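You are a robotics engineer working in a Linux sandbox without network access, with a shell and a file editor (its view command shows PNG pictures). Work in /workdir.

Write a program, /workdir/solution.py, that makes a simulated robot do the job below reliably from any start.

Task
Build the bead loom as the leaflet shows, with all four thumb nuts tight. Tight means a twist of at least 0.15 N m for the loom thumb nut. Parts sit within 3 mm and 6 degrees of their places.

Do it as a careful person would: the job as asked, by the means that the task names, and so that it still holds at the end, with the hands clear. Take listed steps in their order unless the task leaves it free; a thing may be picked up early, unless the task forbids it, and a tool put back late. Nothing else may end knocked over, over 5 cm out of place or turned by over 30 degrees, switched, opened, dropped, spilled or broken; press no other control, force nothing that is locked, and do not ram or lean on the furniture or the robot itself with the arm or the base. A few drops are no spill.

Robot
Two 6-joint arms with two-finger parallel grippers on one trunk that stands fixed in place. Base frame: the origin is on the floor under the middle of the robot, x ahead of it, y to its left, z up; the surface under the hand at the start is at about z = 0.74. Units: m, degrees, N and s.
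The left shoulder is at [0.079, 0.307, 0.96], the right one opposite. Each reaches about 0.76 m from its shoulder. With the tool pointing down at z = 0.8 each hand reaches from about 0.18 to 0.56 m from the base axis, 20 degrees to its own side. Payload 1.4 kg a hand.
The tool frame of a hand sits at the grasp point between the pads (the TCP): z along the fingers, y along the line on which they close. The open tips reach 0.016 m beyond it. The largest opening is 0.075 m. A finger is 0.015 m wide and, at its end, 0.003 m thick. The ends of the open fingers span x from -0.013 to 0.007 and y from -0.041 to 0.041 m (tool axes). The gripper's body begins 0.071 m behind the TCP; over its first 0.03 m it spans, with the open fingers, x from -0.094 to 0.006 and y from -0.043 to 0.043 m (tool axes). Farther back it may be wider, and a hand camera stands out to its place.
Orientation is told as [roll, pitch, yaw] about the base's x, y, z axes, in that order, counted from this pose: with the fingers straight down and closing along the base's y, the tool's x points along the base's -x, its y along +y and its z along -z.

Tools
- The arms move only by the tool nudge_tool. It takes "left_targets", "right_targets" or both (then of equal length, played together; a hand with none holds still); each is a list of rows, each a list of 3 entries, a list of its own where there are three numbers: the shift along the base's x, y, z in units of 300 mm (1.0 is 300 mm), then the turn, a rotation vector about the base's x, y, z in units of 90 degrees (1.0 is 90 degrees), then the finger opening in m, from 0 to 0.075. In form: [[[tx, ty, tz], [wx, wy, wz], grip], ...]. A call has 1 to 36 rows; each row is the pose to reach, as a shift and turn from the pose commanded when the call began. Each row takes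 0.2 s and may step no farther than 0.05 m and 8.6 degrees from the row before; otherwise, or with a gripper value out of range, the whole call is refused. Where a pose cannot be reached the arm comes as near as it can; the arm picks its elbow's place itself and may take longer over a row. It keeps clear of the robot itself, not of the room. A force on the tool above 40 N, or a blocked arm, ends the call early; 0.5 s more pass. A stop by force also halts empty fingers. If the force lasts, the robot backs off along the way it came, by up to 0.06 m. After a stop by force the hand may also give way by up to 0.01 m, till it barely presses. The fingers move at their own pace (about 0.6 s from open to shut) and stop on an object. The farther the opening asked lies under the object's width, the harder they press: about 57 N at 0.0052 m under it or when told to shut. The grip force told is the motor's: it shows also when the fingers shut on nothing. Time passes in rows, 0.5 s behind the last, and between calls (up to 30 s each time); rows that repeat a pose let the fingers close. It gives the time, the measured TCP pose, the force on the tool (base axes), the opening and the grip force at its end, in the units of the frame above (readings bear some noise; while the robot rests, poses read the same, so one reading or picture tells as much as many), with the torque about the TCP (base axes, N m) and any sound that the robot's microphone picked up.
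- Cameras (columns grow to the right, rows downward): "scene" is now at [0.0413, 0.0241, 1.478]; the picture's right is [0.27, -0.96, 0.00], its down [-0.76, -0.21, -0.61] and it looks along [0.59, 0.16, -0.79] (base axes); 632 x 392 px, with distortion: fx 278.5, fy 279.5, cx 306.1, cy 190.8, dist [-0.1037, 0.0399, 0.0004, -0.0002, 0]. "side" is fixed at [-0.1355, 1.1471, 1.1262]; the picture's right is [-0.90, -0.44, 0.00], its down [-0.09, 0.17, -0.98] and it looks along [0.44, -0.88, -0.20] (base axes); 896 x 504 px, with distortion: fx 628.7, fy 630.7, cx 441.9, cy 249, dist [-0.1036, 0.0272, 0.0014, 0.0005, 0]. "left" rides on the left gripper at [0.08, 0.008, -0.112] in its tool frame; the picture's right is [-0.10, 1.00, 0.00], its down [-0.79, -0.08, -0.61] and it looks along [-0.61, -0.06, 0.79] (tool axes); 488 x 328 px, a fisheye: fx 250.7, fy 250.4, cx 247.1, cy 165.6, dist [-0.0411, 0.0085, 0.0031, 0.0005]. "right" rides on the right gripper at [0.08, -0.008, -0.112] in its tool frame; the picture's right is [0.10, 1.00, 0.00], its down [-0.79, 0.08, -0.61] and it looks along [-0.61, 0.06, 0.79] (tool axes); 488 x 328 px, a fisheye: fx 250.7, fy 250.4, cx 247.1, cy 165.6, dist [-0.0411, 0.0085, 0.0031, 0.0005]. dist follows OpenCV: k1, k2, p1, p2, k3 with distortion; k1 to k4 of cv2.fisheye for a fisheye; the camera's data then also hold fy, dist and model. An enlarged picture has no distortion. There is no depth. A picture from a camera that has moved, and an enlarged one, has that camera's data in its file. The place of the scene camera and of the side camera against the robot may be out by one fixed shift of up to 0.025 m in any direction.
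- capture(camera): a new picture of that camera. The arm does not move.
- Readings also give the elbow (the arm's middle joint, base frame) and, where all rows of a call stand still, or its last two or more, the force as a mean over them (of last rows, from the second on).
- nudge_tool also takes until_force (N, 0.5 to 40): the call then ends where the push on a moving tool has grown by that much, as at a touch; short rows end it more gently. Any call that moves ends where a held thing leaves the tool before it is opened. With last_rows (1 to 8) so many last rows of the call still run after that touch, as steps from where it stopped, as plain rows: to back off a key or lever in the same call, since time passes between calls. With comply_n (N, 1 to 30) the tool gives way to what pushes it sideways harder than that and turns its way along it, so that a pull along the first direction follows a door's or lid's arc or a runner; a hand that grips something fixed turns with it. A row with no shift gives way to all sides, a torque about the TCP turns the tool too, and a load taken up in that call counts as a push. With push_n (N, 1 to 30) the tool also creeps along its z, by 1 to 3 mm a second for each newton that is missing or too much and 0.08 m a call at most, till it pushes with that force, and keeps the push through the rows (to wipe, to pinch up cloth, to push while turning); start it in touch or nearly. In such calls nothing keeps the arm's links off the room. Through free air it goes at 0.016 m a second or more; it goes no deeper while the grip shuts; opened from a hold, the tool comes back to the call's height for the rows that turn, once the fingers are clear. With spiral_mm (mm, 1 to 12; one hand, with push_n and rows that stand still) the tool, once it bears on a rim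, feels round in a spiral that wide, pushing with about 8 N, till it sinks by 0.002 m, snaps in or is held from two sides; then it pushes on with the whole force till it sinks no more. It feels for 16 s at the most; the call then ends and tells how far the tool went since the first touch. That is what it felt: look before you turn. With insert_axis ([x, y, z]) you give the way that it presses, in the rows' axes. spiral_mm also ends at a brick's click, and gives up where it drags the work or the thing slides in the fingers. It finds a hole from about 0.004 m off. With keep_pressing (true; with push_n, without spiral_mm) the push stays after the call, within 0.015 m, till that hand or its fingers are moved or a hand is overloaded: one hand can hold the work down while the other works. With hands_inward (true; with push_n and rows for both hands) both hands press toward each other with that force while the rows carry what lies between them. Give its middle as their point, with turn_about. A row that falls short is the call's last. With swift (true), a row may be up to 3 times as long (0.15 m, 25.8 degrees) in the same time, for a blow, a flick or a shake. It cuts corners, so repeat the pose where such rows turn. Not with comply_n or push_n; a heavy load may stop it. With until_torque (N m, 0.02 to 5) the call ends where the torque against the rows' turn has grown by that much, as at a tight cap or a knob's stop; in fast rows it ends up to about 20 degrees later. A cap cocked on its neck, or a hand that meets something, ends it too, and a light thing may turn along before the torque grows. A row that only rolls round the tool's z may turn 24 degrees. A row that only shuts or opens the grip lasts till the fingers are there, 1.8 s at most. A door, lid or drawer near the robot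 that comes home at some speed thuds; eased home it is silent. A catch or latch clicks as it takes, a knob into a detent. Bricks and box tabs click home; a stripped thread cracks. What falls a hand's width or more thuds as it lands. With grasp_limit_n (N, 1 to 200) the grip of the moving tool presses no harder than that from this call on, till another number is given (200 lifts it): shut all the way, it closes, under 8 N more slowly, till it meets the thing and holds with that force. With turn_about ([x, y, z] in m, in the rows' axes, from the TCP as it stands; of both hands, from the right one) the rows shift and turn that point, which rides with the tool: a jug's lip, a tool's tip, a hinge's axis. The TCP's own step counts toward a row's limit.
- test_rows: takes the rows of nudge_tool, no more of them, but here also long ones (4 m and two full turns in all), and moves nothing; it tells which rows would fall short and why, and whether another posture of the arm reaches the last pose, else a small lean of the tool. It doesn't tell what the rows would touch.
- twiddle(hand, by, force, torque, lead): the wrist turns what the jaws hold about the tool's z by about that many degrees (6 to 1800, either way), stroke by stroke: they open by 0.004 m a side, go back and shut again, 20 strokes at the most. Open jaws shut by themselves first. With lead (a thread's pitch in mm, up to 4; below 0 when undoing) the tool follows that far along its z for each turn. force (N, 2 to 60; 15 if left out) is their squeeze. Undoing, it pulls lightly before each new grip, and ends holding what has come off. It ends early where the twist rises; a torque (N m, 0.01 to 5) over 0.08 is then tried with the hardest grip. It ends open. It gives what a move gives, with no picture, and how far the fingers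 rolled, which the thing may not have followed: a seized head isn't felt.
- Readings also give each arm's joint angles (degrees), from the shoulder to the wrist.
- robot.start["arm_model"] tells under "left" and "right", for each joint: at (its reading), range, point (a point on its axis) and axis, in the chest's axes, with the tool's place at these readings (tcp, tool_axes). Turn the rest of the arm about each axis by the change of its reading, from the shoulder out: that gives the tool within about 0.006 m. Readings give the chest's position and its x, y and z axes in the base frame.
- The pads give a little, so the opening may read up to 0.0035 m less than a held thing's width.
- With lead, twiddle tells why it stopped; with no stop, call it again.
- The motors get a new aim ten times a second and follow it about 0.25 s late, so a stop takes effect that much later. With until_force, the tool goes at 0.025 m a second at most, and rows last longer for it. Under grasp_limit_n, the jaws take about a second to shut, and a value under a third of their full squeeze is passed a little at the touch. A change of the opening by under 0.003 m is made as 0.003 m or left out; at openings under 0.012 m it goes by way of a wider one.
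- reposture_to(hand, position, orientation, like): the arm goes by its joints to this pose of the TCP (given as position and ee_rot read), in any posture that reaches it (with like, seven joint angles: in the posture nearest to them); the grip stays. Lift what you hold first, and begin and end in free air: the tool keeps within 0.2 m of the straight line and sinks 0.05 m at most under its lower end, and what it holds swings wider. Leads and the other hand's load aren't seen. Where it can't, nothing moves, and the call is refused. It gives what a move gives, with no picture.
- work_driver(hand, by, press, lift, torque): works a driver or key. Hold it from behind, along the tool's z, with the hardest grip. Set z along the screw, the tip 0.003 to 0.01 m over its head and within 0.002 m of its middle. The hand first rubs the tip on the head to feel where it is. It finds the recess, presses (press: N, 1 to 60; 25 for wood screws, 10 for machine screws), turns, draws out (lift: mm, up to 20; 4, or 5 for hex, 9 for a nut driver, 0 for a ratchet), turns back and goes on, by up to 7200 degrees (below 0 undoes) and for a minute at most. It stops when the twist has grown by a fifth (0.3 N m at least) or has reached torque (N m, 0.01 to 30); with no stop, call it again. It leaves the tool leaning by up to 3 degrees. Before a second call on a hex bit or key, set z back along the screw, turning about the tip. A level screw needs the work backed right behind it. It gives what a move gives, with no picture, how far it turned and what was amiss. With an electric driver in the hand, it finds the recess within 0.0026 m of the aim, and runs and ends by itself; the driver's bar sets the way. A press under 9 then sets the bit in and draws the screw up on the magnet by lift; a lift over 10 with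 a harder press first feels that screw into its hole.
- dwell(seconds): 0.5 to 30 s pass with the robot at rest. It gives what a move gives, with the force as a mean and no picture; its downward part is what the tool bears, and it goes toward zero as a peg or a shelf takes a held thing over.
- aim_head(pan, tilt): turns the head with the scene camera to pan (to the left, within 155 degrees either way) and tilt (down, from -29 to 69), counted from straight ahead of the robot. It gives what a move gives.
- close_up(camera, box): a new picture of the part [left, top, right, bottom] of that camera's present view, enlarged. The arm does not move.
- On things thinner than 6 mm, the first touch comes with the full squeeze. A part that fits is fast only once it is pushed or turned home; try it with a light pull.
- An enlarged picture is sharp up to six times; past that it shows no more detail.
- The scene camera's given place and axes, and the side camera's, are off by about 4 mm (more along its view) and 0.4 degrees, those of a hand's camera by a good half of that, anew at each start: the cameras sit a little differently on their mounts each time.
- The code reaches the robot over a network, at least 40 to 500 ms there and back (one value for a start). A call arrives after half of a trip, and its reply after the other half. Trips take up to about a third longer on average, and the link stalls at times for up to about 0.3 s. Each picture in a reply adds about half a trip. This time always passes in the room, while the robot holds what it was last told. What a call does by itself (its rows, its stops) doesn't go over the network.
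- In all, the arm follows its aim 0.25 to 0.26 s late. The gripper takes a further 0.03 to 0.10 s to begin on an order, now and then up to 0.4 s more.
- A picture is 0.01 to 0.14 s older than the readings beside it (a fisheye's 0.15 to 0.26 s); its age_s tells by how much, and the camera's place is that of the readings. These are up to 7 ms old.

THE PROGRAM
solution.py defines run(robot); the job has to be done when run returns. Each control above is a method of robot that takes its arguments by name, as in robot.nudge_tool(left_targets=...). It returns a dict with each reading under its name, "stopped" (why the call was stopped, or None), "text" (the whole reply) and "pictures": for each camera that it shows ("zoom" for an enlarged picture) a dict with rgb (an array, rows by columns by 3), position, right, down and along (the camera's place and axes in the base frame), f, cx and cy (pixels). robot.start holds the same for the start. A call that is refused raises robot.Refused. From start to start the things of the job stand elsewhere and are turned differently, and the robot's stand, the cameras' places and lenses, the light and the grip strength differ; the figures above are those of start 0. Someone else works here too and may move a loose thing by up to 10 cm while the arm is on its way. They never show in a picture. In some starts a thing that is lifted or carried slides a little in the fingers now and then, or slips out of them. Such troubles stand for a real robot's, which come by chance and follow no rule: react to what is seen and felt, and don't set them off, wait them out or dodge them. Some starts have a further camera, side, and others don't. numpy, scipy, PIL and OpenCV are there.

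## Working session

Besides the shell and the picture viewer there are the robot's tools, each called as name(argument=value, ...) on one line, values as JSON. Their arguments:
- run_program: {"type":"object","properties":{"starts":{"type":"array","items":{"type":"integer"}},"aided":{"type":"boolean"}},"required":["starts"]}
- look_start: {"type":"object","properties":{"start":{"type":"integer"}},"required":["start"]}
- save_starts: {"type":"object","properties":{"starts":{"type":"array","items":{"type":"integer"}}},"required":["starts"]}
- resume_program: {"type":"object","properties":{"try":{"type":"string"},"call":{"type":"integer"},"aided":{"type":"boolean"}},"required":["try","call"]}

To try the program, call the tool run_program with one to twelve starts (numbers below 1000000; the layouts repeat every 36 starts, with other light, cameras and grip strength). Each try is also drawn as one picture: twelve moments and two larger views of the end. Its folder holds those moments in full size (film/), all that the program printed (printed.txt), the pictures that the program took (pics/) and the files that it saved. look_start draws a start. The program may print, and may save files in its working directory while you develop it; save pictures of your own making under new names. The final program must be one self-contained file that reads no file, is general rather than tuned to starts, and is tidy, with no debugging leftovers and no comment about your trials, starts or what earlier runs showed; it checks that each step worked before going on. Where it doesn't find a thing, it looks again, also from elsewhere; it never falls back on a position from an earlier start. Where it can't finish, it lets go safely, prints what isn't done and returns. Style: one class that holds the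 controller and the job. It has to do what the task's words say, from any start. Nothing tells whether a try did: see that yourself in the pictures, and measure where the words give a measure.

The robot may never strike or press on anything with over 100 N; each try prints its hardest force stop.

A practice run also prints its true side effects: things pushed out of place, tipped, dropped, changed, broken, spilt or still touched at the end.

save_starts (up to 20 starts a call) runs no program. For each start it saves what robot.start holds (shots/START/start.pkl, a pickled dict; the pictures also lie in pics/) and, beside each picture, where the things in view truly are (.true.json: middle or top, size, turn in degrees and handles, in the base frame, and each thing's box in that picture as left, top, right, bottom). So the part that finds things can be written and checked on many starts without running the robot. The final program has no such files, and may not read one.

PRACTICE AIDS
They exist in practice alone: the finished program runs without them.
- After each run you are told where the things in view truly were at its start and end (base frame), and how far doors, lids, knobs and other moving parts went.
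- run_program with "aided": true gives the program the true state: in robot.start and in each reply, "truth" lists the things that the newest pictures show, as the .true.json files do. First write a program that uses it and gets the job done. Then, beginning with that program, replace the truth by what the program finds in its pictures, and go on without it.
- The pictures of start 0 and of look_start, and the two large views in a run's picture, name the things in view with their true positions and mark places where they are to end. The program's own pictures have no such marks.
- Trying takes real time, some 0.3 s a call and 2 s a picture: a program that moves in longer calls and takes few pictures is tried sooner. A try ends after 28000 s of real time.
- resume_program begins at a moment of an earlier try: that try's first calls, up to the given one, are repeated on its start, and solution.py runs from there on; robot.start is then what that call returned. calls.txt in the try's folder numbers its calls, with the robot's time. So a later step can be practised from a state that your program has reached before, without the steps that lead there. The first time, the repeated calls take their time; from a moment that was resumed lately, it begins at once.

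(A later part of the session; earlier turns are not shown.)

```bash
cd /workdir; sed -n 1,420p src/f_robot.py
```

```text
# ----------------------------------------------------------------------------------- controller

# The parts of a hand camera's picture that are enlarged.
WHOLE, WIDE, NEAR, FINGERS = [50, 0, 440, 200], [90, 0, 400, 190], [120, 0, 370, 200], [160, 90, 334, 250]
ROW_UNITS = spread(300, 90)
PATIENCE, STEPS = 16, 70  # setbacks and steps before giving up
DIPS = 16  # tries at a place before the part is taken anew
GIVE = .0013  # how far the arm seems to sink on after its load bears
THREAD = .005  # how far a nut has to be screwed down after it meets the thread


class LoomBuilder:
    """Surveys the table, does the next step of the leaflet, and starts over until the loom is complete.

    A step that goes wrong raises RuntimeError; the hands then let go and the step is planned afresh.
    """

    def __init__(self, robot):
        self.robot, self.reading = robot, robot.start
        self.scene, self.tiles, self.tight = None, None, set()
        self.arms = [Record(name=name, side=side, error=np.zeros(9), drift=np.eye(4), sightings=[], mishaps=[],
                            opening=.075, load=None, close_in=False) for name, side in (("left", 1), ("right", -1))]
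        for arm in self.arms:
            arm.aim = arm.q = self.motors(arm)
            arm.mount = inv(forward(arm.side, arm.q)) @ camera_pose(self.reading["pictures"][arm.name])

    # ---- readings

    def call(self, control, **arguments):
        reply = getattr(self.robot, control)(**arguments)
        if "left_position" in reply:
            self.reading = reply
        return reply

    def motors(self, arm):
        rotation = Rotation.from_euler("xyz", self.reading[arm.name + "_ee_rot"], degrees=True).as_matrix()
        return inverse(arm.side, pose(rotation, self.reading[arm.name + "_position"]) @ DOWN)

    def joints(self, arm):
        """The joint angles: within its play, a joint stays where it was."""
        q = self.motors(arm)
        arm.q = np.clip(arm.q, q - JOINT_PLAY, q + JOINT_PLAY)
        return arm.q

    def tool(self, arm):
        return tool_at(arm, self.joints(arm))

    def width(self, arm):
        return self.reading[arm.name + "_grip_width"]

    # ---- moving

    def play(self, paths, **options):
        """Leads arms through rows of joint angles, aiming ahead by each joint's friction; tells of a stop."""
        aims = []
        for arm, rows in paths:
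            at, aim = self.joints(arm), [arm.aim]
            for q in [*rows, rows[-1]]:
                aim.append(q + np.clip(aim[-1] - at + 3 * (q - at), -JOINT_FRICTION, JOINT_FRICTION))
                at, arm.q = q, np.clip(arm.q, q - 2 * JOINT_PLAY, q + 2 * JOINT_PLAY)
            aims.append((arm, np.array(aim)))
        for first in range(0, len(paths[0][1]) + 1, 36):
            targets = {}
            for arm, aim in aims:
                poses = forward(arm.side, aim[first:first + 37])
                steps = [step_to(poses[0], T) / ROW_UNITS for T in poses[1:]]
                targets[arm.name + "_targets"] = [[step[:3].tolist(), step[3:].tolist(), arm.opening] for step in steps]
            stopped = self.call("nudge_tool", **targets, **options)["stopped"]
            for arm, aim in aims:
                arm.aim = self.motors(arm) if stopped else aim[first:first + 37][-1]
                self.check_load(arm)
            if stopped and not any(name.startswith("until") for name in options):
                raise RuntimeError(f"a move was stopped: {stopped}")
            if stopped:
                return True
        return False

    def follow(self, arm, rows, **options):
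        """Plays rows, and unless they are stopped, learns from where the arm comes to rest."""
        stopped = self.play([(arm, rows)], **options)
        if not stopped:
            q = self.joints(arm)
            arm.aim = q + np.clip(arm.aim + .6 * (q - rows[-1]) - q, -JOINT_FRICTION - .7, JOINT_FRICTION + .7)
        return stopped

    def rows_to(self, arm, goal, shift):
        return spaced(arm.side, [self.joints(arm), *joints_for(arm, straight(self.tool(arm), goal, shift))])

    def line(self, arm, goal):
        self.follow(arm, self.rows_to(arm, goal, .025))

    def settle(self, arm, goal, tolerance=.9, tries=4):
        """Goes to goal, and corrects until the tool is within tolerance (mm; twice as much in height) of it."""
        for _ in range(tries):
            if norm(step_to(self.tool(arm), goal) / spread((tolerance, tolerance, 2 * tolerance), tolerance)) < 1:
                break
            self.line(arm, goal)

    def feel(self, arm, goal, force=8):
        """Goes straight toward goal until something is in the way; gives the distance that is left."""
        way = goal[:3, 3] - self.tool(arm)[:3, 3]
        left, way = norm(way), unit(way)
        arm.close_in, stalls = True, 0
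        for _ in range(6):
            self.follow(arm, self.rows_to(arm, goal, .005), until_force=force)
            before, left = left, (goal[:3, 3] - self.tool(arm)[:3, 3]) @ way
            stalls += before - left < .001
            if left < .004 or stalls > 1:
                break
            goal = shifted(self.tool(arm), left * way)
        return left

    def travel(self, arm, goal):
        """Goes to goal by a way over the top of things."""
        points = hand_points(max(arm.opening, self.width(arm)))
        if arm.load is not None:
            edges = KINDS[arm.load.part.kind].shape.edges
            points = np.vstack([points, apply(arm.load.T, edges[::len(edges) // 150 + 1, :3])])
        stops = [self.joints(arm), joints_for(arm, goal)]
        if self.scene is not None:
            stops = route(arm, obstacles(self.scene, arm.load and arm.load.part), stops[0], goal, points)
        arm.drift, arm.close_in = np.eye(4), False
        self.follow(arm, spaced(arm.side, [*stops[:-1], joints_for(arm, goal)]))

    def park(self, arm):
        """Takes the arm out of the head camera's view."""
        goal = attitude([.19, .5, 1], 45) if arm.side > 0 else attitude([.22, -.42, 1], -30)
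        if norm(step_to(self.tool(arm), goal)[:3]) > .04:
            self.travel(arm, goal)

    def grip(self, arms, opening, **options):
        for arm in arms:
            arm.opening = float(np.clip(opening, 0, .075))
        targets = {arm.name + "_targets": [[[0, 0, 0], [0, 0, 0], arm.opening]] for arm in arms}
        self.call("nudge_tool", **targets, **options)

    def back_away(self, arm, rise=.02):
        arm.close_in = False
        start, above, clear = way_out(self.tool(arm), rise)
        poses = np.vstack([straight(start, above, .012), straight(above, clear, .025)])
        self.follow(arm, spaced(arm.side, [self.joints(arm), *joints_for(arm, poses)]))

    def check_load(self, arm):
        if arm.load is not None and self.width(arm) < arm.load.width - .005:
            part, arm.load = arm.load.part, None
            self.scene.parts = [other for other in self.scene.parts if other is not part]
            raise RuntimeError(f"the {part.kind} left the fingers")

    # ---- looking

    def zoom(self, camera, window):
        return self.call("close_up", camera=camera, box=window)["pictures"]["zoom"]

    def look(self, arm, window):
        picture, q = self.zoom(arm.name, window), self.joints(arm)
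        view = make_view(picture["rgb"], picture["f"], (picture["cx"], picture["cy"]), tool_at(arm, q) @ arm.mount)
        view.q, view.hand = q, hand_solids(self.width(arm))
        return view

    def screens(self, arm, view):
        """The solids of the hand and of what it holds."""
        held = [] if arm.load is None else [placed(KINDS[arm.load.part.kind].shape, arm.load.T)]
        return placed(join(view.hand, *held), tool_at(arm, view.q)).solids

    def take_bearings(self, arm, view, s, rough=False):
        """Corrects the tool's pose by where a shape of known place shows; tells whether it showed."""
        tool, screens = tool_at(arm, view.q), self.screens(arm, view)
        pivot = pose(position=tool[:3, 3])
        s = placed(s, inv(pivot))

        def attempt(deviation, reach, trials):
            starts = [pivot] + [T for _, T in slide(view, s, trials, reach, screens)[:3]]
            found = max((fit([view], s, pivot, deviation, screens, T) for T in starts), key=lambda result: result.gain)
            found.information -= np.diag(deviation ** -2.)
            return found

        found = attempt(spread(4, 1.5), 20, [pivot])
        if rough or found.score < .4:
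            tilts = (-4, 0, 4)
            trials = [shifted(pivot, depth * view.T[:3, 2]) @ turn(X, a) @ turn(Y, b) @ turn(Z, c)
                      for a in tilts for b in tilts for c in tilts for depth in (-.015, 0, .015)]
            wide = attempt(spread(20, 4), 60, trials)
            found = wide if wide.score > found.score + .06 * (not rough) else found
        if found.score < .22:
            return False
        tool = pivot @ inv(found.T) @ tool
        arm.sightings.append(sighting(view.q, tool, found.information))
        calibrate(arm)
        arm.drift = tool @ inv(calibrated(arm.side, view.q, arm.error))
        view.T = tool @ arm.mount
        return True

    def find_near(self, arm, view, part):
        """The part's pose in a hand camera's view, if it lies much as expected; else notes how it does lie."""
        k, found = KINDS[part.kind], examine(view, self.scene, part, self.screens(arm, view))
        distance, turned = apart(k, found.T, part.T)
        if found.score > .3 and distance < .009 and turned < 12:
            return closest_same(k, found.T, part.T)
        if found.score > .32:
            part.T, part.score, part.merit = found.T, 0, 1
            arm.mishaps.pop()
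        else:
            part.misses += 1
        raise RuntimeError(f"the {part.kind} does not lie as it was seen")

    def study_load(self, arm, s):
        """Looks how the part lies in the fingers, and how the tool stands to the shape; tells whether that showed."""
        load, view = arm.load, self.look(arm, NEAR)
        k, own = KINDS[load.part.kind], Record(**{**vars(view), "T": arm.mount})
        for _ in range(3):
            found = fit_held(own, placed(k.shape, load.taken), -self.tool(arm)[2, :3])
            if found.score < (.32 if k is KINDS["nut"] else .22):
                raise RuntimeError(f"the {load.part.kind} does not lie in the fingers as expected")
            load.T = found.T @ load.taken
            if norm(step_to(np.eye(4), found.T) / IN_FINGERS) < 1.6:
                break
            load.taken = load.T
        return self.take_bearings(arm, view, s) or self.take_bearings(arm, self.look(arm, NEAR), s)

    def find_mount(self, arm):
        """Finds where the hand's camera sits against the fingers."""
        self.grip([arm], .04)
        view = self.look(arm, FINGERS)
        grey = np.log(view.rgb.astype(np.float32) + 20).mean(2)
        grey = np.clip(grey - np.percentile(grey, 15), .25, .8).astype(np.float32)
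        view.T, view.tone = arm.mount, cv2.GaussianBlur(np.dstack([grey, 0 * grey, 0 * grey]), (0, 0), .8)
        fingers = finger_edges(self.width(arm))
        found = fit([view], fingers, np.eye(4), spread(3, .3), start=slide(view, fingers, [np.eye(4)], 30)[0][1])
        if found.score > .2:
            arm.mount = inv(found.T) @ arm.mount

    def calibrate_arm(self, arm):
        """Looks at the table from postures as unlike as those of the job."""
        y = max(arm.side * self.scene.base[1, 3], 0)
        for x, out, z, yaw, tilt in ((.46, .08, .93, -25, 15), (.43, .14, .89, -85, 0), (.43, .2, .9, 55, 0),
                                     (.54, .12, .89, -15, 38), (.4, .02, .89, -20, 5)):
            self.travel(arm, attitude([x, arm.side * (y + out), z], arm.side * yaw, tilt))
            self.take_bearings(arm, self.look(arm, WIDE), scene_shape(self.scene), rough=True)
        self.park(arm)
        if len(arm.sightings) < 3:
            raise RuntimeError(f"the {arm.name} hand's camera does not show the table as expected")

    def find_table(self):
        """Aims the head, finds the board, and takes the first pictures around it."""
        for pan, tilt in ((3, 56), (0, 50), (8, 60)):
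            self.call("aim_head", pan=pan, tilt=tilt)
            picture = self.call("capture", camera="scene")["pictures"]["scene"]
            middle = np.array([.5, .02])
            for _ in range(2):
                self.tiles = tiles_around(picture, middle)
                pictures = [self.zoom("scene", tile) for tile in self.tiles]
                board = find_board(overhead_view(pictures, camera_pose(picture), middle)).T[:2, 3]
                if np.abs(board - middle).max() < .03:
                    self.scene = first_scene(pictures, middle)
                    break
                middle = np.clip(board, (.4, -.15), (.65, .2))
            if self.scene is not None:
                return pictures
        raise RuntimeError("the board and the base do not show")

    def search(self, name):
        """Looks with the hand cameras for a part that the head camera does not see."""
        scene = self.scene
        for x, out, yaw, lean in ((.57, .14, -80, 25), (.44, .14, -80, 0), (.55, .3, 80, 20), (.3, .2, -60, 0),
                                  (.36, .34, 60, 0)):
            for arm in self.arms:
                goal = shifted(turn(Y, -lean) @ attitude([0, 0, 0], arm.side * yaw), [x, arm.side * out, .93])
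                self.travel(arm, goal)
                view = self.look(arm, WHOLE)
                self.take_bearings(arm, view, scene_shape(scene))
                self.park(arm)
                picture = dict(rgb=view.rgb, f=view.f, cx=view.centre[0], cy=view.centre[1])
                view = overhead_view([picture], view.T, scene.middle)
                find_parts(view, scene, colour_masks(view, scene.board), name)
                if any(part.kind == name and part.place is None for part in scene.parts):
                    return

    def survey(self):
        """Brings the scene up to date from the head camera; at first, also calibrates the arms."""
        for arm in self.arms:
            self.park(arm)
        pictures = self.find_table() if self.scene is None else [self.zoom("scene", tile) for tile in self.tiles]
        scene = self.scene
        view = overhead_view(pictures, scene.head, scene.middle)
        clarity = follow_loom(view, scene)
        if clarity <= .25:
            raise RuntimeError("the loom does not show")
        scene.parts = [part for part in scene.parts if still_there(view, scene, part, clarity)]
        self.tight &= {part.place for part in scene.parts if part.kind == "nut"}
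        add_new_parts(view, scene)
        for arm in self.arms:
            if len(arm.sightings) < 3:
                self.find_mount(arm)
                self.calibrate_arm(arm)

    # ---- handling parts

    def pick(self, part, move):
        arm, k = move.arm, KINDS[part.kind]
        grasp, width, rise = k.grasps.tools[move.grasp], k.grasps.widths[move.grasp], rise_for(self.scene, k, part.T)
        arm.opening = float(move.opening)
        self.travel(arm, way_out(move.start @ grasp, rise)[2])
        view = self.look(arm, NEAR)
        if not self.take_bearings(arm, view, scene_shape(self.scene)):
            raise RuntimeError("the hand camera does not show what is expected")
        start = self.find_near(arm, view, part) @ inv(part.T) @ move.start
        way = way_out(start @ grasp, rise)
        self.settle(arm, way[1], 1.2)
        if self.feel(arm, way[0]) > .004:
            raise RuntimeError(f"the fingers met something on their way to the {part.kind}")
        self.settle(arm, way[0], 1.8)
        slip = step_to(np.eye(4), inv(self.tool(arm)) @ way[0]) * [1, 0, 1, 0, 1, 0]
        self.grip([arm], 0, grasp_limit_n=30 if k is KINDS["dish"] else 200)
        if not -.0045 < self.width(arm) - width < .002:
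            raise RuntimeError(f"the fingers did not close on the {part.kind} as expected")
        held = moved(np.eye(4), slip) @ inv(grasp)
        arm.load = Record(part=part, T=held, taken=held, width=self.width(arm), home=way)
        self.line(arm, way[1])

    def release(self, arm, room):
        arm.load = None
        self.grip([arm], self.width(arm) + .001 + 2 * room)
        self.back_away(arm)

    def set_down(self, arm, goal, end):
        """Puts the load down on a free spot, where it settles from the pose goal into the pose end."""
        part, world = arm.load.part, scene_shape(self.scene, arm.load.part)
        self.travel(arm, shifted(goal, .025 * Z) @ inv(arm.load.T))
        self.study_load(arm, world)
        self.line(arm, shifted(goal, .012 * Z) @ inv(arm.load.T))
        if self.feel(arm, shifted(goal, -.0015 * Z) @ inv(arm.load.T), 7) > .008:
            raise RuntimeError(f"the {part.kind} met something on its way down")
        part.T = end
        self.release(arm, .007)

    def seat(self, arm, goal, place, room):
        """Lowers the load into its place on the loom, and lets go once it is seen to sit; tells whether it did.

        It dips the load lightly, at spots ever farther around the one that the camera gives, until it sinks.
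        The height at which the load bears instead corrects what the camera tells worst, its distance.
        A shallow place is first touched beside its middle for that alone.
        """
        load, loom, up = arm.load, loom_shape(self.scene), self.scene.base[:3, 2]
        k = KINDS[load.part.kind]
        spare = THREAD * (k is KINDS["nut"])
        goal, entry = shifted(goal, up * spare), k.entry - spare

        def study():
            if not self.study_load(arm, loom):
                raise RuntimeError("the loom is not where it was")

        def over(height, aside=0):
            return shifted(goal, up * height + aside) @ inv(load.T)

        def height():
            return (point(self.tool(arm) @ load.T, k.middle) - point(goal, k.middle)) @ up

        def straight_to(level):
            return shifted(self.tool(arm), up * (level - height()))

        def dip(spot, depth, tries=2):
            self.settle(arm, over(entry + .003, spot), tries=tries)
            self.play([(arm, self.rows_to(arm, straight_to(entry - depth), .004))])
            return height() - entry + GIVE

        def correct(excess):
            step = pose(position=-np.clip(excess, -.006, .006) * sight / (sight @ up) @ self.tool(arm)[:3, :3])
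            load.T, load.taken = step @ load.T, step @ load.taken

        self.travel(arm, over(entry + .018))
        study()
        sight = point(goal, k.middle) - (over(0) @ arm.mount)[:3, 3]
        for side in (1, -1) * (entry < .01):
            excess = dip(side * .004 * unit(np.cross(up, sight)), .007, 1)
            self.line(arm, straight_to(entry + .004 + max(excess, 0)))
            if excess > -.003 or side < 0:
                correct(excess)
                break
        for i in range(DIPS):
            if not np.isfinite(strain(joints_for(arm, over(0)) * .97 + JOINT_LIMITS.mean(1) * .03)):
                break
            if i % 4 == 0:
                self.line(arm, over(entry + .005))
                study()
            excess = dip(point(turn(Z, 137.5 * i), X * 1.5 * MM * np.cbrt(i)), .005, 2 if i else 4)
            if excess > -.0012:
                correct(.6 * excess)
            else:
                self.feel(arm, straight_to(-.003))
                study()
                if sits(k, self.tool(arm) @ load.T, goal):
                    load.part.T, load.part.place = goal, place
                    self.release(arm, room)
                    return True
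            self.line(arm, straight_to(entry + .004))
        return False

    def carry(self, part, move):
        if not np.isfinite(move.cost):
            raise RuntimeError(f"there is no way to take the {part.kind}")
        arm, grasps = move.arm, KINDS[part.kind].grasps
        arm.mishaps.append(move.start @ grasps.tools[move.grasp])
        self.pick(part, move)
        if move.place is None:
            self.set_down(arm, move.goal, move.end)
        elif not self.seat(arm, move.goal, move.place, .6 * grasps.rooms[move.grasp]):
            arm.mishaps.append(move.goal @ grasps.tools[move.grasp])
            retreat = plan_retreat(self.scene, part, move)
            if retreat is not None:
                self.set_down(arm, retreat.goal, retreat.end)
            raise RuntimeError(f"the {part.kind} does not go into its place")
        arm.mishaps.pop()

    def let_go(self):
        """After a setback: puts any load back where it was taken from, opens the fingers and backs away."""
        for arm in self.arms:
            if arm.load is not None:
                home = arm.load.home
                rise = rise_for(self.scene, KINDS[arm.load.part.kind], self.tool(arm) @ arm.load.T)
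                self.line(arm, shifted(self.tool(arm), (rise + .01) * Z))
```

```bash
cd /workdir; sed -n 420,581p src/f_robot.py
```

```text
                self.line(arm, shifted(self.tool(arm), (rise + .01) * Z))
                self.travel(arm, home[1])
                self.feel(arm, home[0], 6)
            if arm.close_in and arm.opening == 0:
                self.release(arm, .006)
            elif arm.close_in:
                self.back_away(arm)

    # ---- the job

    def bring_base(self):
        """Clears the way, then carries the base by two studs to where both arms reach all its places."""
        scene, shift = self.scene, plan_base(self.scene)
        if shift.in_way:
            moves = [(part, plan_aside(self.arms, scene, part, shift)) for part in shift.in_way]
            return self.carry(*min(moves, key=lambda option: option[1].cost))
        handles = plan_handles(self.arms, scene, shift.goal)
        if any(handle is None for handle in handles):
            raise RuntimeError("there is no way to take the base")
        for arm, handle in zip(self.arms, handles):
            way, arm.opening = way_out(handle, .03), STUD_OPENING
            self.travel(arm, way[2])
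            if not self.take_bearings(arm, self.look(arm, NEAR), loom_shape(scene)):
                raise RuntimeError("the base is not where it was")
            self.line(arm, way[1])
            if self.feel(arm, way[0]) > .004:
                raise RuntimeError("the fingers met something on their way to a stud")
        self.grip(self.arms, 0, grasp_limit_n=200)
        if min(self.width(arm) for arm in self.arms) < .002:
            raise RuntimeError("the fingers missed a stud")
        start, end = (lifted_base(T, np.mean(handles, axis=0)[:3, 3], scene.base) for T in (scene.base, shift.goal))
        way = [straight(scene.base, start, .005), straight(start, end, .012), straight(end, shift.goal, .004)]
        shifts = np.vstack(way) @ inv(scene.base)
        stopped = self.play([(arm, joints_for(arm, shifts @ self.tool(arm))) for arm in self.arms], until_force=25)
        move_loom(scene, shifted(shift.goal, (self.tool(self.arms[0]) - shifts[-1] @ handles[0])[:3, 3] * [1, 1, 0]))
        self.grip(self.arms, STUD_OPENING)
        for arm in self.arms:
            self.back_away(arm, .03)
        if stopped:
            raise RuntimeError("the base met something")

    def add_part(self, name, free):
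        """Makes the best next move with a loose part of this kind; the far places are filled first."""
        scene, k = self.scene, KINDS[name]
        if not any(part.kind == name and part.place is None for part in scene.parts):
            self.search(name)
        parts = [part for part in scene.parts if part.kind == name and part.place is None]
        if not parts:
            scene.phantoms.clear()
            raise RuntimeError(f"no loose {name} shows")
        out = {place: (scene.base @ k.places[place])[0, 3] for place in free}
        places = [place for place in free if out[place] > max(out.values()) - .04]
        keep_clear = loom_zone(scene.base)
        for detours in (0, 3):
            moves = [(part, plan_move(self.arms, scene, part, places, keep_clear, detours)) for part in parts]
            part, move = min(moves, key=lambda option: option[1].cost + 4 * (option[0].merit < CERTAIN))
            if move.cost < 5.5:
                break
        if not np.isfinite(move.cost):
            scene.phantoms += [other for other in parts if other.merit < CERTAIN]
            scene.parts = [other for other in scene.parts if other.kind != name or other.place is not None]
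        self.carry(part, move)

    def approach_nut(self, nut):
        """Puts open fingers around a nut; gives the arm and the joint angles along a stroke that turns it."""
        arm, tools = plan_strokes(self.arms, self.scene, nut)
        if len(tools) < 6:
            raise RuntimeError("there is no room to turn a nut")
        loom, above = loom_shape(self.scene, nut), shifted(tools, .018 * Z)
        marks, corrections = [len(tools) - 1, len(tools) // 2, 0], []
        arm.opening = NUT_OPENING
        self.travel(arm, shifted(above[-1], .012 * Z))
        for before, i in zip(marks[:1] + marks, marks):
            self.follow(arm, spaced(arm.side, [self.joints(arm), *joints_for(arm, above[np.r_[before:i:-3, i]])]))
            if not self.take_bearings(arm, self.look(arm, NEAR), loom):
                raise RuntimeError("the loom is not where it was")
            corrections.append(joints_for(arm, tools[i]))
        rows = joints_for(arm, tools)
        corrections = np.array(corrections) - rows[marks]
        rows += np.array([np.interp(np.arange(len(tools)), marks[::-1], column[::-1]) for column in corrections.T]).T
        if self.feel(arm, tools[0]) > .003:
            raise RuntimeError("the fingers met something on their way to a nut")
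        return arm, rows

    def screw_down(self, arm, rows):
        """Turns a nut stroke by stroke; tells whether it came to resist well over the twist that counts as tight."""
        firm = False
        for _ in range(4 + int(3200 / 5 / len(rows))):
            self.grip([arm], 0, grasp_limit_n=200 if firm else 45)
            if not .016 < self.width(arm) < .023:
                raise RuntimeError("the fingers did not close on a nut as expected")
            if firm:
                stopped = self.play([(arm, spaced(arm.side, rows[:13], degrees=3))], until_torque=.25)
            else:
                stopped = self.play([(arm, rows[np.r_[1:len(rows) - 1:3, -1]])], until_torque=.15, swift=True)
            self.grip([arm], NUT_OPENING)
            if firm and stopped:
                return True
            firm, reached = stopped, np.abs(rows - self.joints(arm)).sum(1).argmin()
            self.follow(arm, rows[np.r_[reached:0:-3, 0]], swift=True)
            self.settle(arm, tool_at(arm, rows[0]), 2.5, 2)
        return False

    def tighten(self, nut):
        """Screws a nut down, and looks whether it has reached its block."""
        arm, rows = self.approach_nut(nut)
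        resists = self.screw_down(arm, rows)
        self.back_away(arm)
        view = self.look(arm, NEAR)
        seat = self.scene.base @ KINDS["nut"].places[nut.place]
        if self.take_bearings(arm, view, loom_shape(self.scene, nut)):
            trials = [fit([view], KINDS["nut"].shape, T, spread((.5, .5, 3), .5), self.screens(arm, view))
                      for T in (seat, shifted(seat, THREAD * Z))]
            nut.T = max(trials, key=lambda result: result.gain).T
            if not resists and collar_shows(view, nut.T):
                nut.T, nut.place, nut.score, nut.merit = nut.T @ NUT_OVER, None, 0, 1
                raise RuntimeError("a nut sits upside down")
        if not resists or nut.T[2, 3] - seat[2, 3] > .002:
            raise RuntimeError("a nut is not tight yet")
        self.tight.add(nut.place)

    def undone(self):
        """The kinds that are not complete, in the leaflet's order, each with its free places."""
        parts = [] if self.scene is None else self.scene.parts
        kinds = []
        for name, k in KINDS.items():
            seated = [part for part in parts if part.kind == name and part.place is not None]
            free = [place for place in range(len(k.places)) if all(part.place != place for part in seated)]
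            if free or name == "nut" and len(self.tight) < len(seated):
                kinds.append((name, free))
        return kinds

    def advance(self):
        name, free = self.undone()[0]
        loose = [part for part in self.scene.parts if part.kind == "nut" and part.place not in {None, *self.tight}]
        if farthest_reach(self.scene.base) > .533 or self.scene.base[0, 3] < .41:
            self.bring_base()
        elif name == "nut" and loose:
            self.tighten(loose[0])
        else:
            self.add_part(name, free)

    def build(self):
        setbacks = 0
        for step in range(STEPS + 3):
            try:
                self.let_go()
                self.survey()
                if not self.undone() or setbacks >= PATIENCE or step >= STEPS:
                    break
                self.advance()
            except (RuntimeError, ValueError, cv2.error, self.robot.Refused) as trouble:
                setbacks += 1
                print("Setback:", trouble)
                if setbacks > PATIENCE + 1:
                    break
        left = ", ".join(name + "s" * (len(KINDS[name].places) > 1) for name, _ in self.undone())
        print(f"Not done: {left}." if left else "The loom is built and its four nuts are tight.")


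def run(robot):
    LoomBuilder(robot).build()
```

```bash
cd /workdir; ls runs/035_start48 | head -20; ls runs/035_start48 | wc -l; grep -rn "steps farther" runs/035_start48/*.txt | head -5 | cut -c1-250
```

```text
calls.txt
film
film.png
log.txt
motion.txt
pics
printed.txt
s0042.jpg
s0061.jpg
s0081.jpg
s0102.jpg
s0123.jpg
s0152.jpg
s0177.jpg
s0186.jpg
s0204.jpg
s0225.jpg
s0250.jpg
s0262.jpg
s0274.jpg
169
runs/035_start48/printed.txt:22:Setback: row 1 steps farther than a row can; nothing moved
runs/035_start48/printed.txt:23:Setback: row 1 steps farther than a row can; nothing moved
runs/035_start48/printed.txt:24:Setback: row 1 steps farther than a row can; nothing moved
runs/035_start48/printed.txt:25:Setback: row 1 steps farther than a row can; nothing moved
runs/035_start48/printed.txt:26:Setback: row 1 steps farther than a row can; nothing moved
```

```bash
cd /workdir; cat src/d_scene.py
```

```text
# ------------------------------------------------------------------------------ reading the table

PIXEL = .0008
CERTAIN = .75  # the merit from which a part counts as surely found
IN_FINGERS = spread((2, .5, 1.2), (.7, 2, .7))  # how far a held part usually is from where it was meant to be


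def tiles_around(picture, middle):
    """Six parts of the head camera's picture that together show the table around middle."""
    tiles = []
    for xs in ((-.25, .03), (-.01, .32)):
        for ys in ((-.55, -.16), (-.2, .2), (.16, .55)):
            c = apply(inv(camera_pose(picture)), [(middle[0] + x, middle[1] + y, BOARD_TOP) for x in xs for y in ys])
            flat = c[:, :2] / c[:, 2:]
            r2 = (flat ** 2).sum(1, keepdims=True)
            pixels = flat * (1 + picture["dist"][0] * r2 + picture["dist"][1] * r2 ** 2) * picture["f"]
            pixels = np.clip(pixels + [picture["cx"], picture["cy"]], 0, picture["rgb"].shape[1::-1])
            tiles.append([*pixels.min(0).tolist(), *pixels.max(0).tolist()])
    return tiles


def overhead_view(pictures, camera, middle):
    """Joins enlarged pictures into one that looks straight down from the same place on the table around middle."""
    f = (camera[2, 3] - BOARD_TOP) / PIXEL
    T = pose(np.array([-Y, -X, -Z]).T, camera[:3, 3])
    centre = (np.array([middle[1] + .6, middle[0] + .35]) - camera[1::-1, 3]) / PIXEL
    size = (int(1.2 / PIXEL), int(.62 / PIXEL))
    total, weight = np.zeros(size[::-1] + (3,), np.float32), np.full(size[::-1], 1e-6, np.float32)
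    to_rays = inv([[f, 0, centre[0]], [0, f, centre[1]], [0, 0, 1]])
    for picture in pictures:
        K = np.array([[picture["f"], 0, picture["cx"]], [0, picture["f"], picture["cy"]], [0, 0, 1]])
        rows, columns = (np.minimum(np.arange(n), np.arange(n)[::-1]) for n in picture["rgb"].shape[:2])
        fade = np.minimum(rows[:, None], columns).astype(np.float32) ** 2
        fade *= picture["rgb"].any(-1)
        warp = K @ camera[:3, :3].T @ T[:3, :3] @ to_rays
        fade = cv2.warpPerspective(fade, warp, size, flags=cv2.INTER_LINEAR | cv2.WARP_INVERSE_MAP)
        rgb = cv2.warpPerspective(picture["rgb"], warp, size, flags=cv2.INTER_CUBIC | cv2.WARP_INVERSE_MAP)
        total += rgb * fade[..., None]
        weight += fade
    view = make_view((total / weight[..., None]).astype(np.uint8), f, centre, T)
    view.tone[widened((weight < 1).astype(np.uint8), 4) > 0] = np.nan
    return view


def find_board(view):
    """The grey board on the wooden table."""
    cell = 4
    warmth = cv2.resize(view.tone[..., 2] + view.tone[..., 1] / 2, None, fx=1 / cell, fy=1 / cell,
                        interpolation=cv2.INTER_AREA)
    warmth = np.clip(np.nan_to_num(warmth, nan=np.nanmedian(warmth)), *np.nanpercentile(warmth, [15, 70]))
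    size = (np.array([BOARD_LENGTH, BOARD_WIDTH]) / PIXEL / cell).astype(int)
    outer, middle, inner = (cv2.boxFilter(warmth, -1, tuple(size + grow), normalize=False) for grow in (24, 0, -24))
    contrast = (outer - middle) / (np.prod(size + 24) - np.prod(size))
    contrast -= (middle - inner) / (np.prod(size) - np.prod(size - 24))
    row, column = np.unravel_index(contrast.argmax(), contrast.shape)
    guess = shifted(turn(Z, -90), unproject(view, [column * cell, row * cell], BOARD_TOP))
    trials = [shifted(guess, Z * dz * MM) @ turn(Z, yaw) for dz in range(-30, 31, 6) for yaw in np.arange(-6, 6.1, .5)]
    starts = [T for _, T in slide(view, BOARD, trials, 40, scale=3)[:3]]
    fits = [fit([view], BOARD, guess, spread(30, (.25, .25, 5)), start=T) for T in starts]
    return max(fits, key=lambda found: found.gain)


def inside_board(board, points):
    """How far within the board's rim each point lies; below zero outside it."""
    local = np.abs((points[..., :2] - board[:2, 3]) @ board[:2, :2])
    return np.minimum(BOARD_LENGTH / 2 - local[..., 0], BOARD_WIDTH / 2 - local[..., 1])


def floor_under(scene, points):
    """The height of the table, the board or the base's top under each point."""
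    z = TABLE_TOP + np.clip(3 * inside_board(scene.board, points), 0, BOARD_TOP - TABLE_TOP)
    local = apply(inv(scene.base), points)
    return np.where((np.abs(local[:, :2]) < [.148, .09]).all(1), points[:, 2] - local[:, 2] + 16 * MM, z)


def colour_masks(view, board):
    """Which pixels of the overhead view show which colour, judged against the board's grey felt."""
    log = np.log(cv2.GaussianBlur(view.rgb, (0, 0), 1).astype(np.float32) + 8)
    felt = np.zeros(log.shape[:2], np.uint8)
    corners = [(x * .38, y * .14, 0) for x, y in ((-1, -1), (1, -1), (1, 1), (-1, 1))]
    cv2.fillConvexPoly(felt, project(view, apply(board, corners)).astype(np.int32), 1)
    seen = view.rgb.any(-1)
    samples = log[(felt > 0) & seen][::20]
    warmth = samples[:, 0] - samples[:, 2]
    log -= np.median(samples[warmth < np.median(warmth)], axis=0)
    warm, pink = log[..., 0] - log[..., 2], (log[..., 0] + log[..., 2]) / 2 - log[..., 1]
    beige = (pink > -.14) & (pink < -.015) & seen
    table = np.median(warm[(felt == 0) & beige & (warm > .2)])
    bluer, cooler = log[..., 2] - background(log[..., 2]), background(warm) - warm
    pale = (np.abs(pink) < .07) & (warm > -.05) & (warm < table - .05)
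    return dict(wood=beige & (warm > table + .11), brown=(pink > .01) & (pink < .16) & (warm > .22),
                pink=(pink > .25) & (warm > .15), purple=(pink > .15) & (warm < .15),
                brass=without_specks((pink < -.15) & (warm > .25), 3), teal=(pink < -.06) & (warm < -.08),
                white=pale & ((bluer > .25) | (cooler > .07) & (warm > .05) & (bluer > -.4)),
                table=beige & (warm > .17))


def background(values):
    """The median of the surroundings, about a hand's width across."""
    small = np.clip(values[::4, ::4] * 80 + 128, 0, 255).astype(np.uint8)
    return (cv2.resize(cv2.medianBlur(small, 21), values.shape[::-1]).astype(np.float32) - 128) / 80


def widened(values, cells):
    return cv2.dilate(values, cv2.getStructuringElement(cv2.MORPH_ELLIPSE, (2 * cells + 1,) * 2))


def without_specks(mask, width):
    return cv2.morphologyEx(mask.astype(np.uint8), cv2.MORPH_OPEN, np.ones((width, width))) > 0


def large_patches(mask, area):
    """Only those patches of the mask that cover more than that area."""
    _, labels, stats, _ = cv2.connectedComponentsWithStats(without_specks(mask, 5).astype(np.uint8))
    large = stats[:, cv2.CC_STAT_AREA] * PIXEL ** 2 > area
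    large[0] = False
    return cv2.dilate(large[labels].astype(np.uint8), np.ones((9, 9))) > 0


def silhouette(view, s, T, low=(0, 0), size=None):
    """The pixels that a shape covers, in the window of that size whose corner is at low."""
    mask = np.zeros(view.rgb.shape[:2] if size is None else size[::-1], np.uint8)
    for body in s.solids:
        pixels = np.rint(np.clip(project(view, apply(T, body.points)) - low, -9e3, 9e3)).astype(np.int32)
        cv2.fillConvexPoly(mask, cv2.convexHull(pixels), 1)
    return mask > 0


def colour_overlap(view, k, T, mask, covered):
    """How well (0 to 1) the part's silhouette agrees with the pixels of its colours around it."""
    pixels = project(view, apply(T, k.shape.edges[:, :3]))
    low = np.clip(pixels.min(0) - 10, 0, np.array(mask.shape[::-1]) - 1).astype(int)
    high = np.clip(pixels.max(0) + 10, low + 1, mask.shape[::-1]).astype(int)
    window = np.s_[low[1]:high[1], low[0]:high[0]]
    own = silhouette(view, k.shape, T, low, high - low)
    near = (cv2.dilate(own.astype(np.uint8), np.ones((13, 13))) > 0) & ~covered[window]
    own, coloured = own & near, mask[window] & near
    both = (own & coloured).sum()
    return both / (coloured.sum() + 30) * min(1., 2 * both / (own.sum() + 30))


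def colour_seeds(view, k, masks, covered, most):
    """Places and headings where the part's colours show in the right pattern, likeliest first."""
    cell = 4
    small = {name: cv2.GaussianBlur(cv2.resize((masks[name] & ~covered).astype(np.float32), None, fx=1 / cell,
                                               fy=1 / cell, interpolation=cv2.INTER_AREA), (0, 0), 1.3)
             for name in k.colours}
    yaws = np.arange(0, 180, min(10., .2 / k.size)) if len(k.probes) > 1 else np.zeros(1)
    best = np.zeros_like(small[k.colours[0]])
    heading = np.zeros_like(best)
    for yaw in yaws:
        way = -np.array([np.sin(yaw * DEG), np.cos(yaw * DEG)]) * MM / PIXEL / cell
        match = np.mean([np.sqrt(np.roll(small[name], np.rint(-x * way[::-1]).astype(int), (0, 1)))
                         for x, name in k.probes], axis=0) ** 2
        heading[match > best] = yaw
        best = np.maximum(best, match)
    seeds = []
    while len(seeds) < most and best.max() > .15:
        row, column = (int(i) for i in np.unravel_index(best.argmax(), best.shape))
        yaw = heading[row, column]
        seeds.append((unproject(view, (np.array([column, row]) + .5) * cell, BOARD_TOP + k.middle[2]), yaw))
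        way = np.array([np.sin(yaw * DEG), np.cos(yaw * DEG)]) * k.size * .7
        ends = [tuple(int(i) for i in (column, row) + side * way / PIXEL / cell) for side in (-1, 1)]
        cv2.line(best, *ends, 0, 9)
    return seeds


def landed(k, T, eye, level):
    """The pose slid along the line of sight until the part's lowest point is at that level."""
    ray = point(T, k.middle) - eye
    return shifted(T, ray / ray[2] * (level - (k.shape.edges[:, :3] @ T[2, :3]).min() - T[2, 3]))


def ground_at(scene, k, middle):
    """The levels on which a part there may lie, lowest first, and the direction of a rim that it may lean on."""
    levels = [TABLE_TOP, BOARD_TOP, point(scene.base, Z * 16 * MM)[2]]
    for upper, T, half in ((2, scene.base, (.15, .092)), (1, scene.board, (BOARD_LENGTH / 2, BOARD_WIDTH / 2))):
        within = half - np.abs(point(inv(T), middle)[:2])
        if within.min() > k.size + .008:
            return [levels[upper]], None
        if within.min() > -k.size - .008 and (upper == 1 or within.min() > -k.size / 2):
            return levels[upper - 1:upper + 1], T[:3, 1 - within.argmin()]
    return levels[:1], None


def unsteadiness(scene, k, T):
    """How far the pose is from resting: sunk into the floor, or with its middle outside its feet."""
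    points = apply(T, k.shape.edges[:, :3])
    sole = points[points[:, 2] < points[:, 2].min() + MM]
    sole = sole[::len(sole) // 12 + 1]
    points = np.vstack([points, *(sole + sole[:, None]) / 2])
    gaps = points[:, 2] - floor_under(scene, points)
    feet = cv2.convexHull((points[gaps < max(gaps.min() + MM, 3 * MM), :2] / MM).astype(np.float32))
    outside = -cv2.pointPolygonTest(feet, tuple(point(T, k.middle)[:2] / MM), True) * MM
    return max(0, outside) + max(0, abs(gaps.min()) - 4 * MM)


def ways_to_lie(scene, k, middle, yaw):
    """Groups of trial poses with their middle there, each with its level and its doubt about the lean."""
    levels, rim = ground_at(scene, k, middle)
    groups = [(level, [np.eye(4)], 1.5) for level in levels]
    if rim is not None:
        span = k.size if k.size < .03 else .015 + (k.size - .015) * abs(rim @ turn(Z, yaw)[:3, 1])
        steepest = min(36, .7 / span + 10) if span < .1 else 4
        groups.append((levels[0], turn(rim, np.array([-3, -2, -1, 1, 2, 3]) * steepest / 3), 8))
    for up, _ in k.rests:
        if k.round_about is not None and abs(up @ k.round_about) > .9:
            yaws = np.zeros(1)
        elif len(k.probes) == 1 or up is X:
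            yaws = np.arange(0, 360 // (1 + (len(k.probes) > 1)), 20)
        else:
            yaws = yaw + np.linspace(-1, 1, 7) * min(18, .45 / k.size)
            yaws = np.r_[yaws, yaws + 180] if up is Y and len(k.same) == 2 else yaws
        for level, leans, doubt in groups:
            turns = (np.array(leans)[:, None] @ turn(Z, yaws) @ aligning(up, Z)).reshape(-1, 4, 4)
            yield shifted(turns, middle - point(turns, k.middle)), level, doubt


def fit_resting(view, k, T, level, doubt, others, scatter=4.):
    """Fits a part whose lowest point is at that level, with that doubt about its lean."""
    for _ in range(2):
        T = landed(k, T, view.T[:3, 3], level)
        found = fit([view], k.shape, T, spread((8, 8, 1.5), (doubt, doubt, 8)), others, scatter=scatter)
        T, scatter = found.T, 2
    return found


def identify(view, scene, k, middle, yaw, others, reach, agreement, favourite=None):
    """The best-fitting way for such a part to lie near middle; agreement is a second opinion on each pose."""
    starts = []
    for trials, level, doubt in ways_to_lie(scene, k, middle, yaw):
        matches = slide(view, k.shape, [landed(k, T, view.T[:3, 3], level) for T in trials], reach, others)
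        rated = [(match * agreement(T) - min(.05, 5 * unsteadiness(scene, k, T)), T) for match, T in matches[:14]]
        rated.sort(key=lambda start: -start[0])
        starts += [(rating, T, level, doubt) for rating, T in rated[:1 + (doubt > 5)]]
    best = max(start[0] for start in starts)
    found = [fit_resting(view, k, *start[1:], others) for start in starts if start[0] >= best - .4 * abs(best)]
    found += [favourite] * (favourite is not None)
    most = max(result.count for result in found) + 5
    for result in found:
        edges = (result.score + 1.5 * result.gain / most) / 2
        result.merit = edges + agreement(result.T) / 2 - min(.2, 25 * unsteadiness(scene, k, result.T))
    return max(found, key=lambda result: result.merit + .12 * (result is favourite))


def collar_shows(view, T):
    """Whether what seems to be an upright nut at T has its collar on top, by the near side of its upper face."""
    eye = point(inv(T), view.T[:3, 3])
    around = np.arctan2(eye[1], eye[0]) + np.linspace(-60, 60, 17) * DEG
    face = np.arange(5.3, 8.3, .25)[:, None, None] * np.c_[np.cos(around), np.sin(around), 0 * around] + 14 * Z
    tone = cv2.remap(view.tone, project(view, apply(T, face * MM)).astype(np.float32), None, cv2.INTER_LINEAR)
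    bumps = np.ptp(tone - np.linspace(tone[0], tone[-1], len(tone)), axis=0)
    return np.median(norm(bumps, axis=-1)) > .13


def examine(view, scene, part, screens):
    """How a part lies according to a close view."""
    k, others = KINDS[part.kind], solids_of(scene, part) + screens
    starts = [part.T, slide(view, k.shape, [part.T], 24, others)[0][1]]
    found = max((fit([view], k.shape, part.T, spread((3, 3, 1.2), (2.5, 2.5, 4)), others, T) for T in starts),
                key=lambda result: result.gain)
    middle, yaw = point(found.T, k.middle), np.arctan2(part.T[1, 0], part.T[0, 0]) / DEG
    if found.score < .3 or k.round_about is not Z:
        found = identify(view, scene, k, middle, yaw, others, 30, lambda T: 1, found)
    else:
        usual = unevenness(view, k.shape, found.T, middle, k.size)
        found = identify(view, scene, k, middle, yaw, others, 12,
                         lambda T: np.exp(min(usual - unevenness(view, k.shape, T, middle, k.size))), found)
    if k is KINDS["nut"] and rest_of(k, found.T) == 0 and collar_shows(view, found.T):
        level = apply(found.T, k.shape.edges[:, :3])[:, 2].min()
        found = fit_resting(view, k, found.T @ NUT_OVER, level, 1.5, others)
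    return found


def fit_held(view, held, down):
    """How a held part has turned or slid down, from a view that is given in the tool's frame."""
    fingers = view.hand.solids
    starts = [np.eye(4)] + [T for _, T in slide(view, held, turn(Y, np.arange(-24, 25, 3)), 50, fingers)[:2]]
    found = max((fit([view], held, np.eye(4), IN_FINGERS, fingers, T) for T in starts), key=lambda result: result.gain)
    if found.score < .4:
        trials = [shifted(turn(Y, lean), down * drop * MM) for drop in range(4, 29, 4) for lean in range(-10, 11, 5)]
        lower = fit([view], held, slide(view, held, trials, 16, fingers)[0][1], IN_FINGERS, fingers)
        if lower.score > found.score + .1 and lower.gain > found.gain:
            return lower
    return found


def find_leaflet(view, board):
    """The leaflet's card, which stands behind the board; None if it does not show."""
    guess = board @ at_mm(0, 230, -10)
    T = slide(view, LEAFLET, [guess @ turn(Z, yaw) for yaw in np.arange(-30, 31)], 120, scale=3)[0][1]
    found = fit([view], LEAFLET, T, spread((10, 10, 1), (1, .2, 3)))
    return found.T if found.score > .2 else None


def find_base(view, board, wood):
    """The base, either way round, near the widest patch of wood."""
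    patch = cv2.blur(wood[::4, ::4].astype(np.float32), (50, 50))
    row, column = np.unravel_index(patch.argmax(), patch.shape)
    middle = shifted(board, unproject(view, [column * 4, row * 4], BOARD_TOP) - board[:3, 3])
    matches = slide(view, BASE, [middle @ turn(Z, yaw) for yaw in np.arange(0, 180, 1.5)], 90, scale=3)
    fits = [fit([view], BASE, T @ turn(Z, flip), spread((6, 6, 2), (1, 1, 3)))
            for _, T in matches[:2] for flip in (0, 180)]
    return max(fits, key=lambda found: found.gain)


def solids_of(scene, without=None):
    """The solids of the board, the base and the parts."""
    things = [(BOARD, shifted(scene.board, -2 * MM * Z)), (BASE, scene.base)]
    things += [(KINDS[part.kind].shape, part.T) for part in scene.parts if part is not without]
    return [body for s, T in things for body in placed(shape(solids=s.solids), T).solids]


def loom_shape(scene, without=None):
    """The base and the parts that sit on it, where they stand."""
    seated = [part for part in scene.parts if part.place is not None and part is not without]
    return join(placed(BASE, scene.base), *[placed(KINDS[part.kind].shape, part.T) for part in seated])


def scene_shape(scene, without=None):
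    loose = [part for part in scene.parts if part.place is None and part is not without]
    return join(placed(BOARD, scene.board), loom_shape(scene, without),
                *[placed(KINDS[part.kind].shape, part.T) for part in loose])


def move_loom(scene, base):
    for part in scene.parts:
        if part.place is not None:
            part.T = base @ inv(scene.base) @ part.T
    scene.base = base


def refit(view, s, T, deviation, yaws, reach):
    """Fits a large shape close to where it was or, failing that, turned by up to yaws and reach pixels away."""
    found = fit([view], s, T, deviation)
    if found.score < .42:
        matches = slide(view, s, T @ turn(Z, np.arange(-yaws, yaws + 1)), reach, scale=3)
        found = max([found] + [fit([view], s, T, deviation) for _, T in matches[:3]], key=lambda result: result.gain)
    return found


def follow_loom(view, scene):
    """Finds the board and the loom again; gives how clearly the loom showed."""
    board = refit(view, BOARD, scene.board, spread((5, 5, .05), (.01, .01, 1)), 8, 60)
    if board.score > .25 and norm(step_to(scene.board, board.T) / spread(1, .2)) > 1:
        scene.board = board.T
    built = placed(loom_shape(scene), inv(scene.base))
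    loom = refit(view, built, scene.base, spread((4, 4, .7), (.7, 1.5, 2)), 45, 300)
    if loom.score > .25:
        move_loom(scene, loom.T)
    return loom.score


def still_there(view, scene, part, clarity):
    """Whether a known part shows where it was last seen or put. What a hand camera keeps missing is no part."""
    k = KINDS[part.kind]
    found = fit([view], k.shape, part.T, spread((1.5, 1.5, 1), 1.5), solids_of(scene, part), scatter=2)
    if part.place is not None:
        return found.score > .62 * clarity
    unmoved = found.score > max(.25, .8 * part.score) and norm(step_to(found.T, part.T)[:3]) < .003
    if unmoved and part.misses > 1:
        scene.phantoms.append(part)
    return unmoved and part.misses <= 1 and (part.merit > CERTAIN or part.misses > 0)


def covered_pixels(view, scene):
    """The pixels of an overhead view that show the known parts, or things that are no parts."""
    covered, table_edge = scene.foreign.copy(), scene.board[:3, 3] - (BOARD_WIDTH / 2 + .07) * X
    covered[int(project(view, table_edge)[1]):] = True
    if scene.leaflet is not None:
        covered |= widened(silhouette(view, LEAFLET, scene.leaflet).astype(np.uint8), 6) > 0
    for part in scene.parts:
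        covered |= silhouette(view, KINDS[part.kind].shape, part.T)
    return covered


def find_parts(view, scene, masks, name):
    """Adds the parts of one kind that the scene lacks, as far as they show."""
    k = KINDS[name]
    missing = len(k.places) - sum(part.kind == name for part in scene.parts)
    if not missing:
        return
    covered = covered_pixels(view, scene) | ("wood" in k.colours) & silhouette(view, BASE, scene.base)
    mask = np.any([masks[colour] for colour in k.colours], axis=0)
    others, found = solids_of(scene), []
    known = [Record(T=part.T, merit=np.inf) for part in scene.parts + scene.phantoms if part.kind == name]
    for middle, yaw in colour_seeds(view, k, masks, covered, missing + 9):
        if sum(result.merit > CERTAIN for result in found) < missing:
            result = identify(view, scene, k, middle, yaw, others, 20,
                              lambda T: colour_overlap(view, k, T, mask, covered))
            twins = [other for other in found + known if apart(k, other.T, result.T)[0] < .015]
            if all(result.merit > other.merit for other in twins):
                found = [other for other in found if not any(other is twin for twin in twins)] + [result]
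    found.sort(key=lambda result: -result.merit)
    scene.parts += [Record(kind=name, T=result.T, score=result.score, merit=result.merit, place=None, misses=0)
                    for result in found[:missing] if result.merit > .5]


def first_scene(pictures, middle):
    """The board, the leaflet and the base, and the head camera's pose corrected so that the board lies level."""
    head = camera_pose(pictures[0])
    seen = find_board(overhead_view(pictures, head, middle))
    board = shifted(turn(Z, np.arctan2(seen.T[1, 0], seen.T[0, 0]) / DEG), [*seen.T[:2, 3], BOARD_TOP])
    head = board @ inv(seen.T) @ head
    view = overhead_view(pictures, head, middle)
    masks = colour_masks(view, board)
    scene = Record(head=head, middle=middle, board=board, leaflet=find_leaflet(view, board), parts=[], phantoms=[],
                   foreign=large_patches(masks["brass"], .002))
    scene.cloth, scene.table = (cv2.remap(mask.astype(np.uint8), project(view, GRID).astype(np.float32), None,
                                          cv2.INTER_NEAREST) > 0 for mask in (scene.foreign, masks["table"]))
    base = find_base(view, board, masks["wood"] & ~covered_pixels(view, scene))
    scene.base = base.T
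    return scene if min(seen.score, base.score) > .25 else None


def add_new_parts(view, scene):
    masks = colour_masks(view, scene.board)
    for name in ("rail", "roller", "dish", "spool", "comb", "block", "nut"):
        find_parts(view, scene, masks, name)
```

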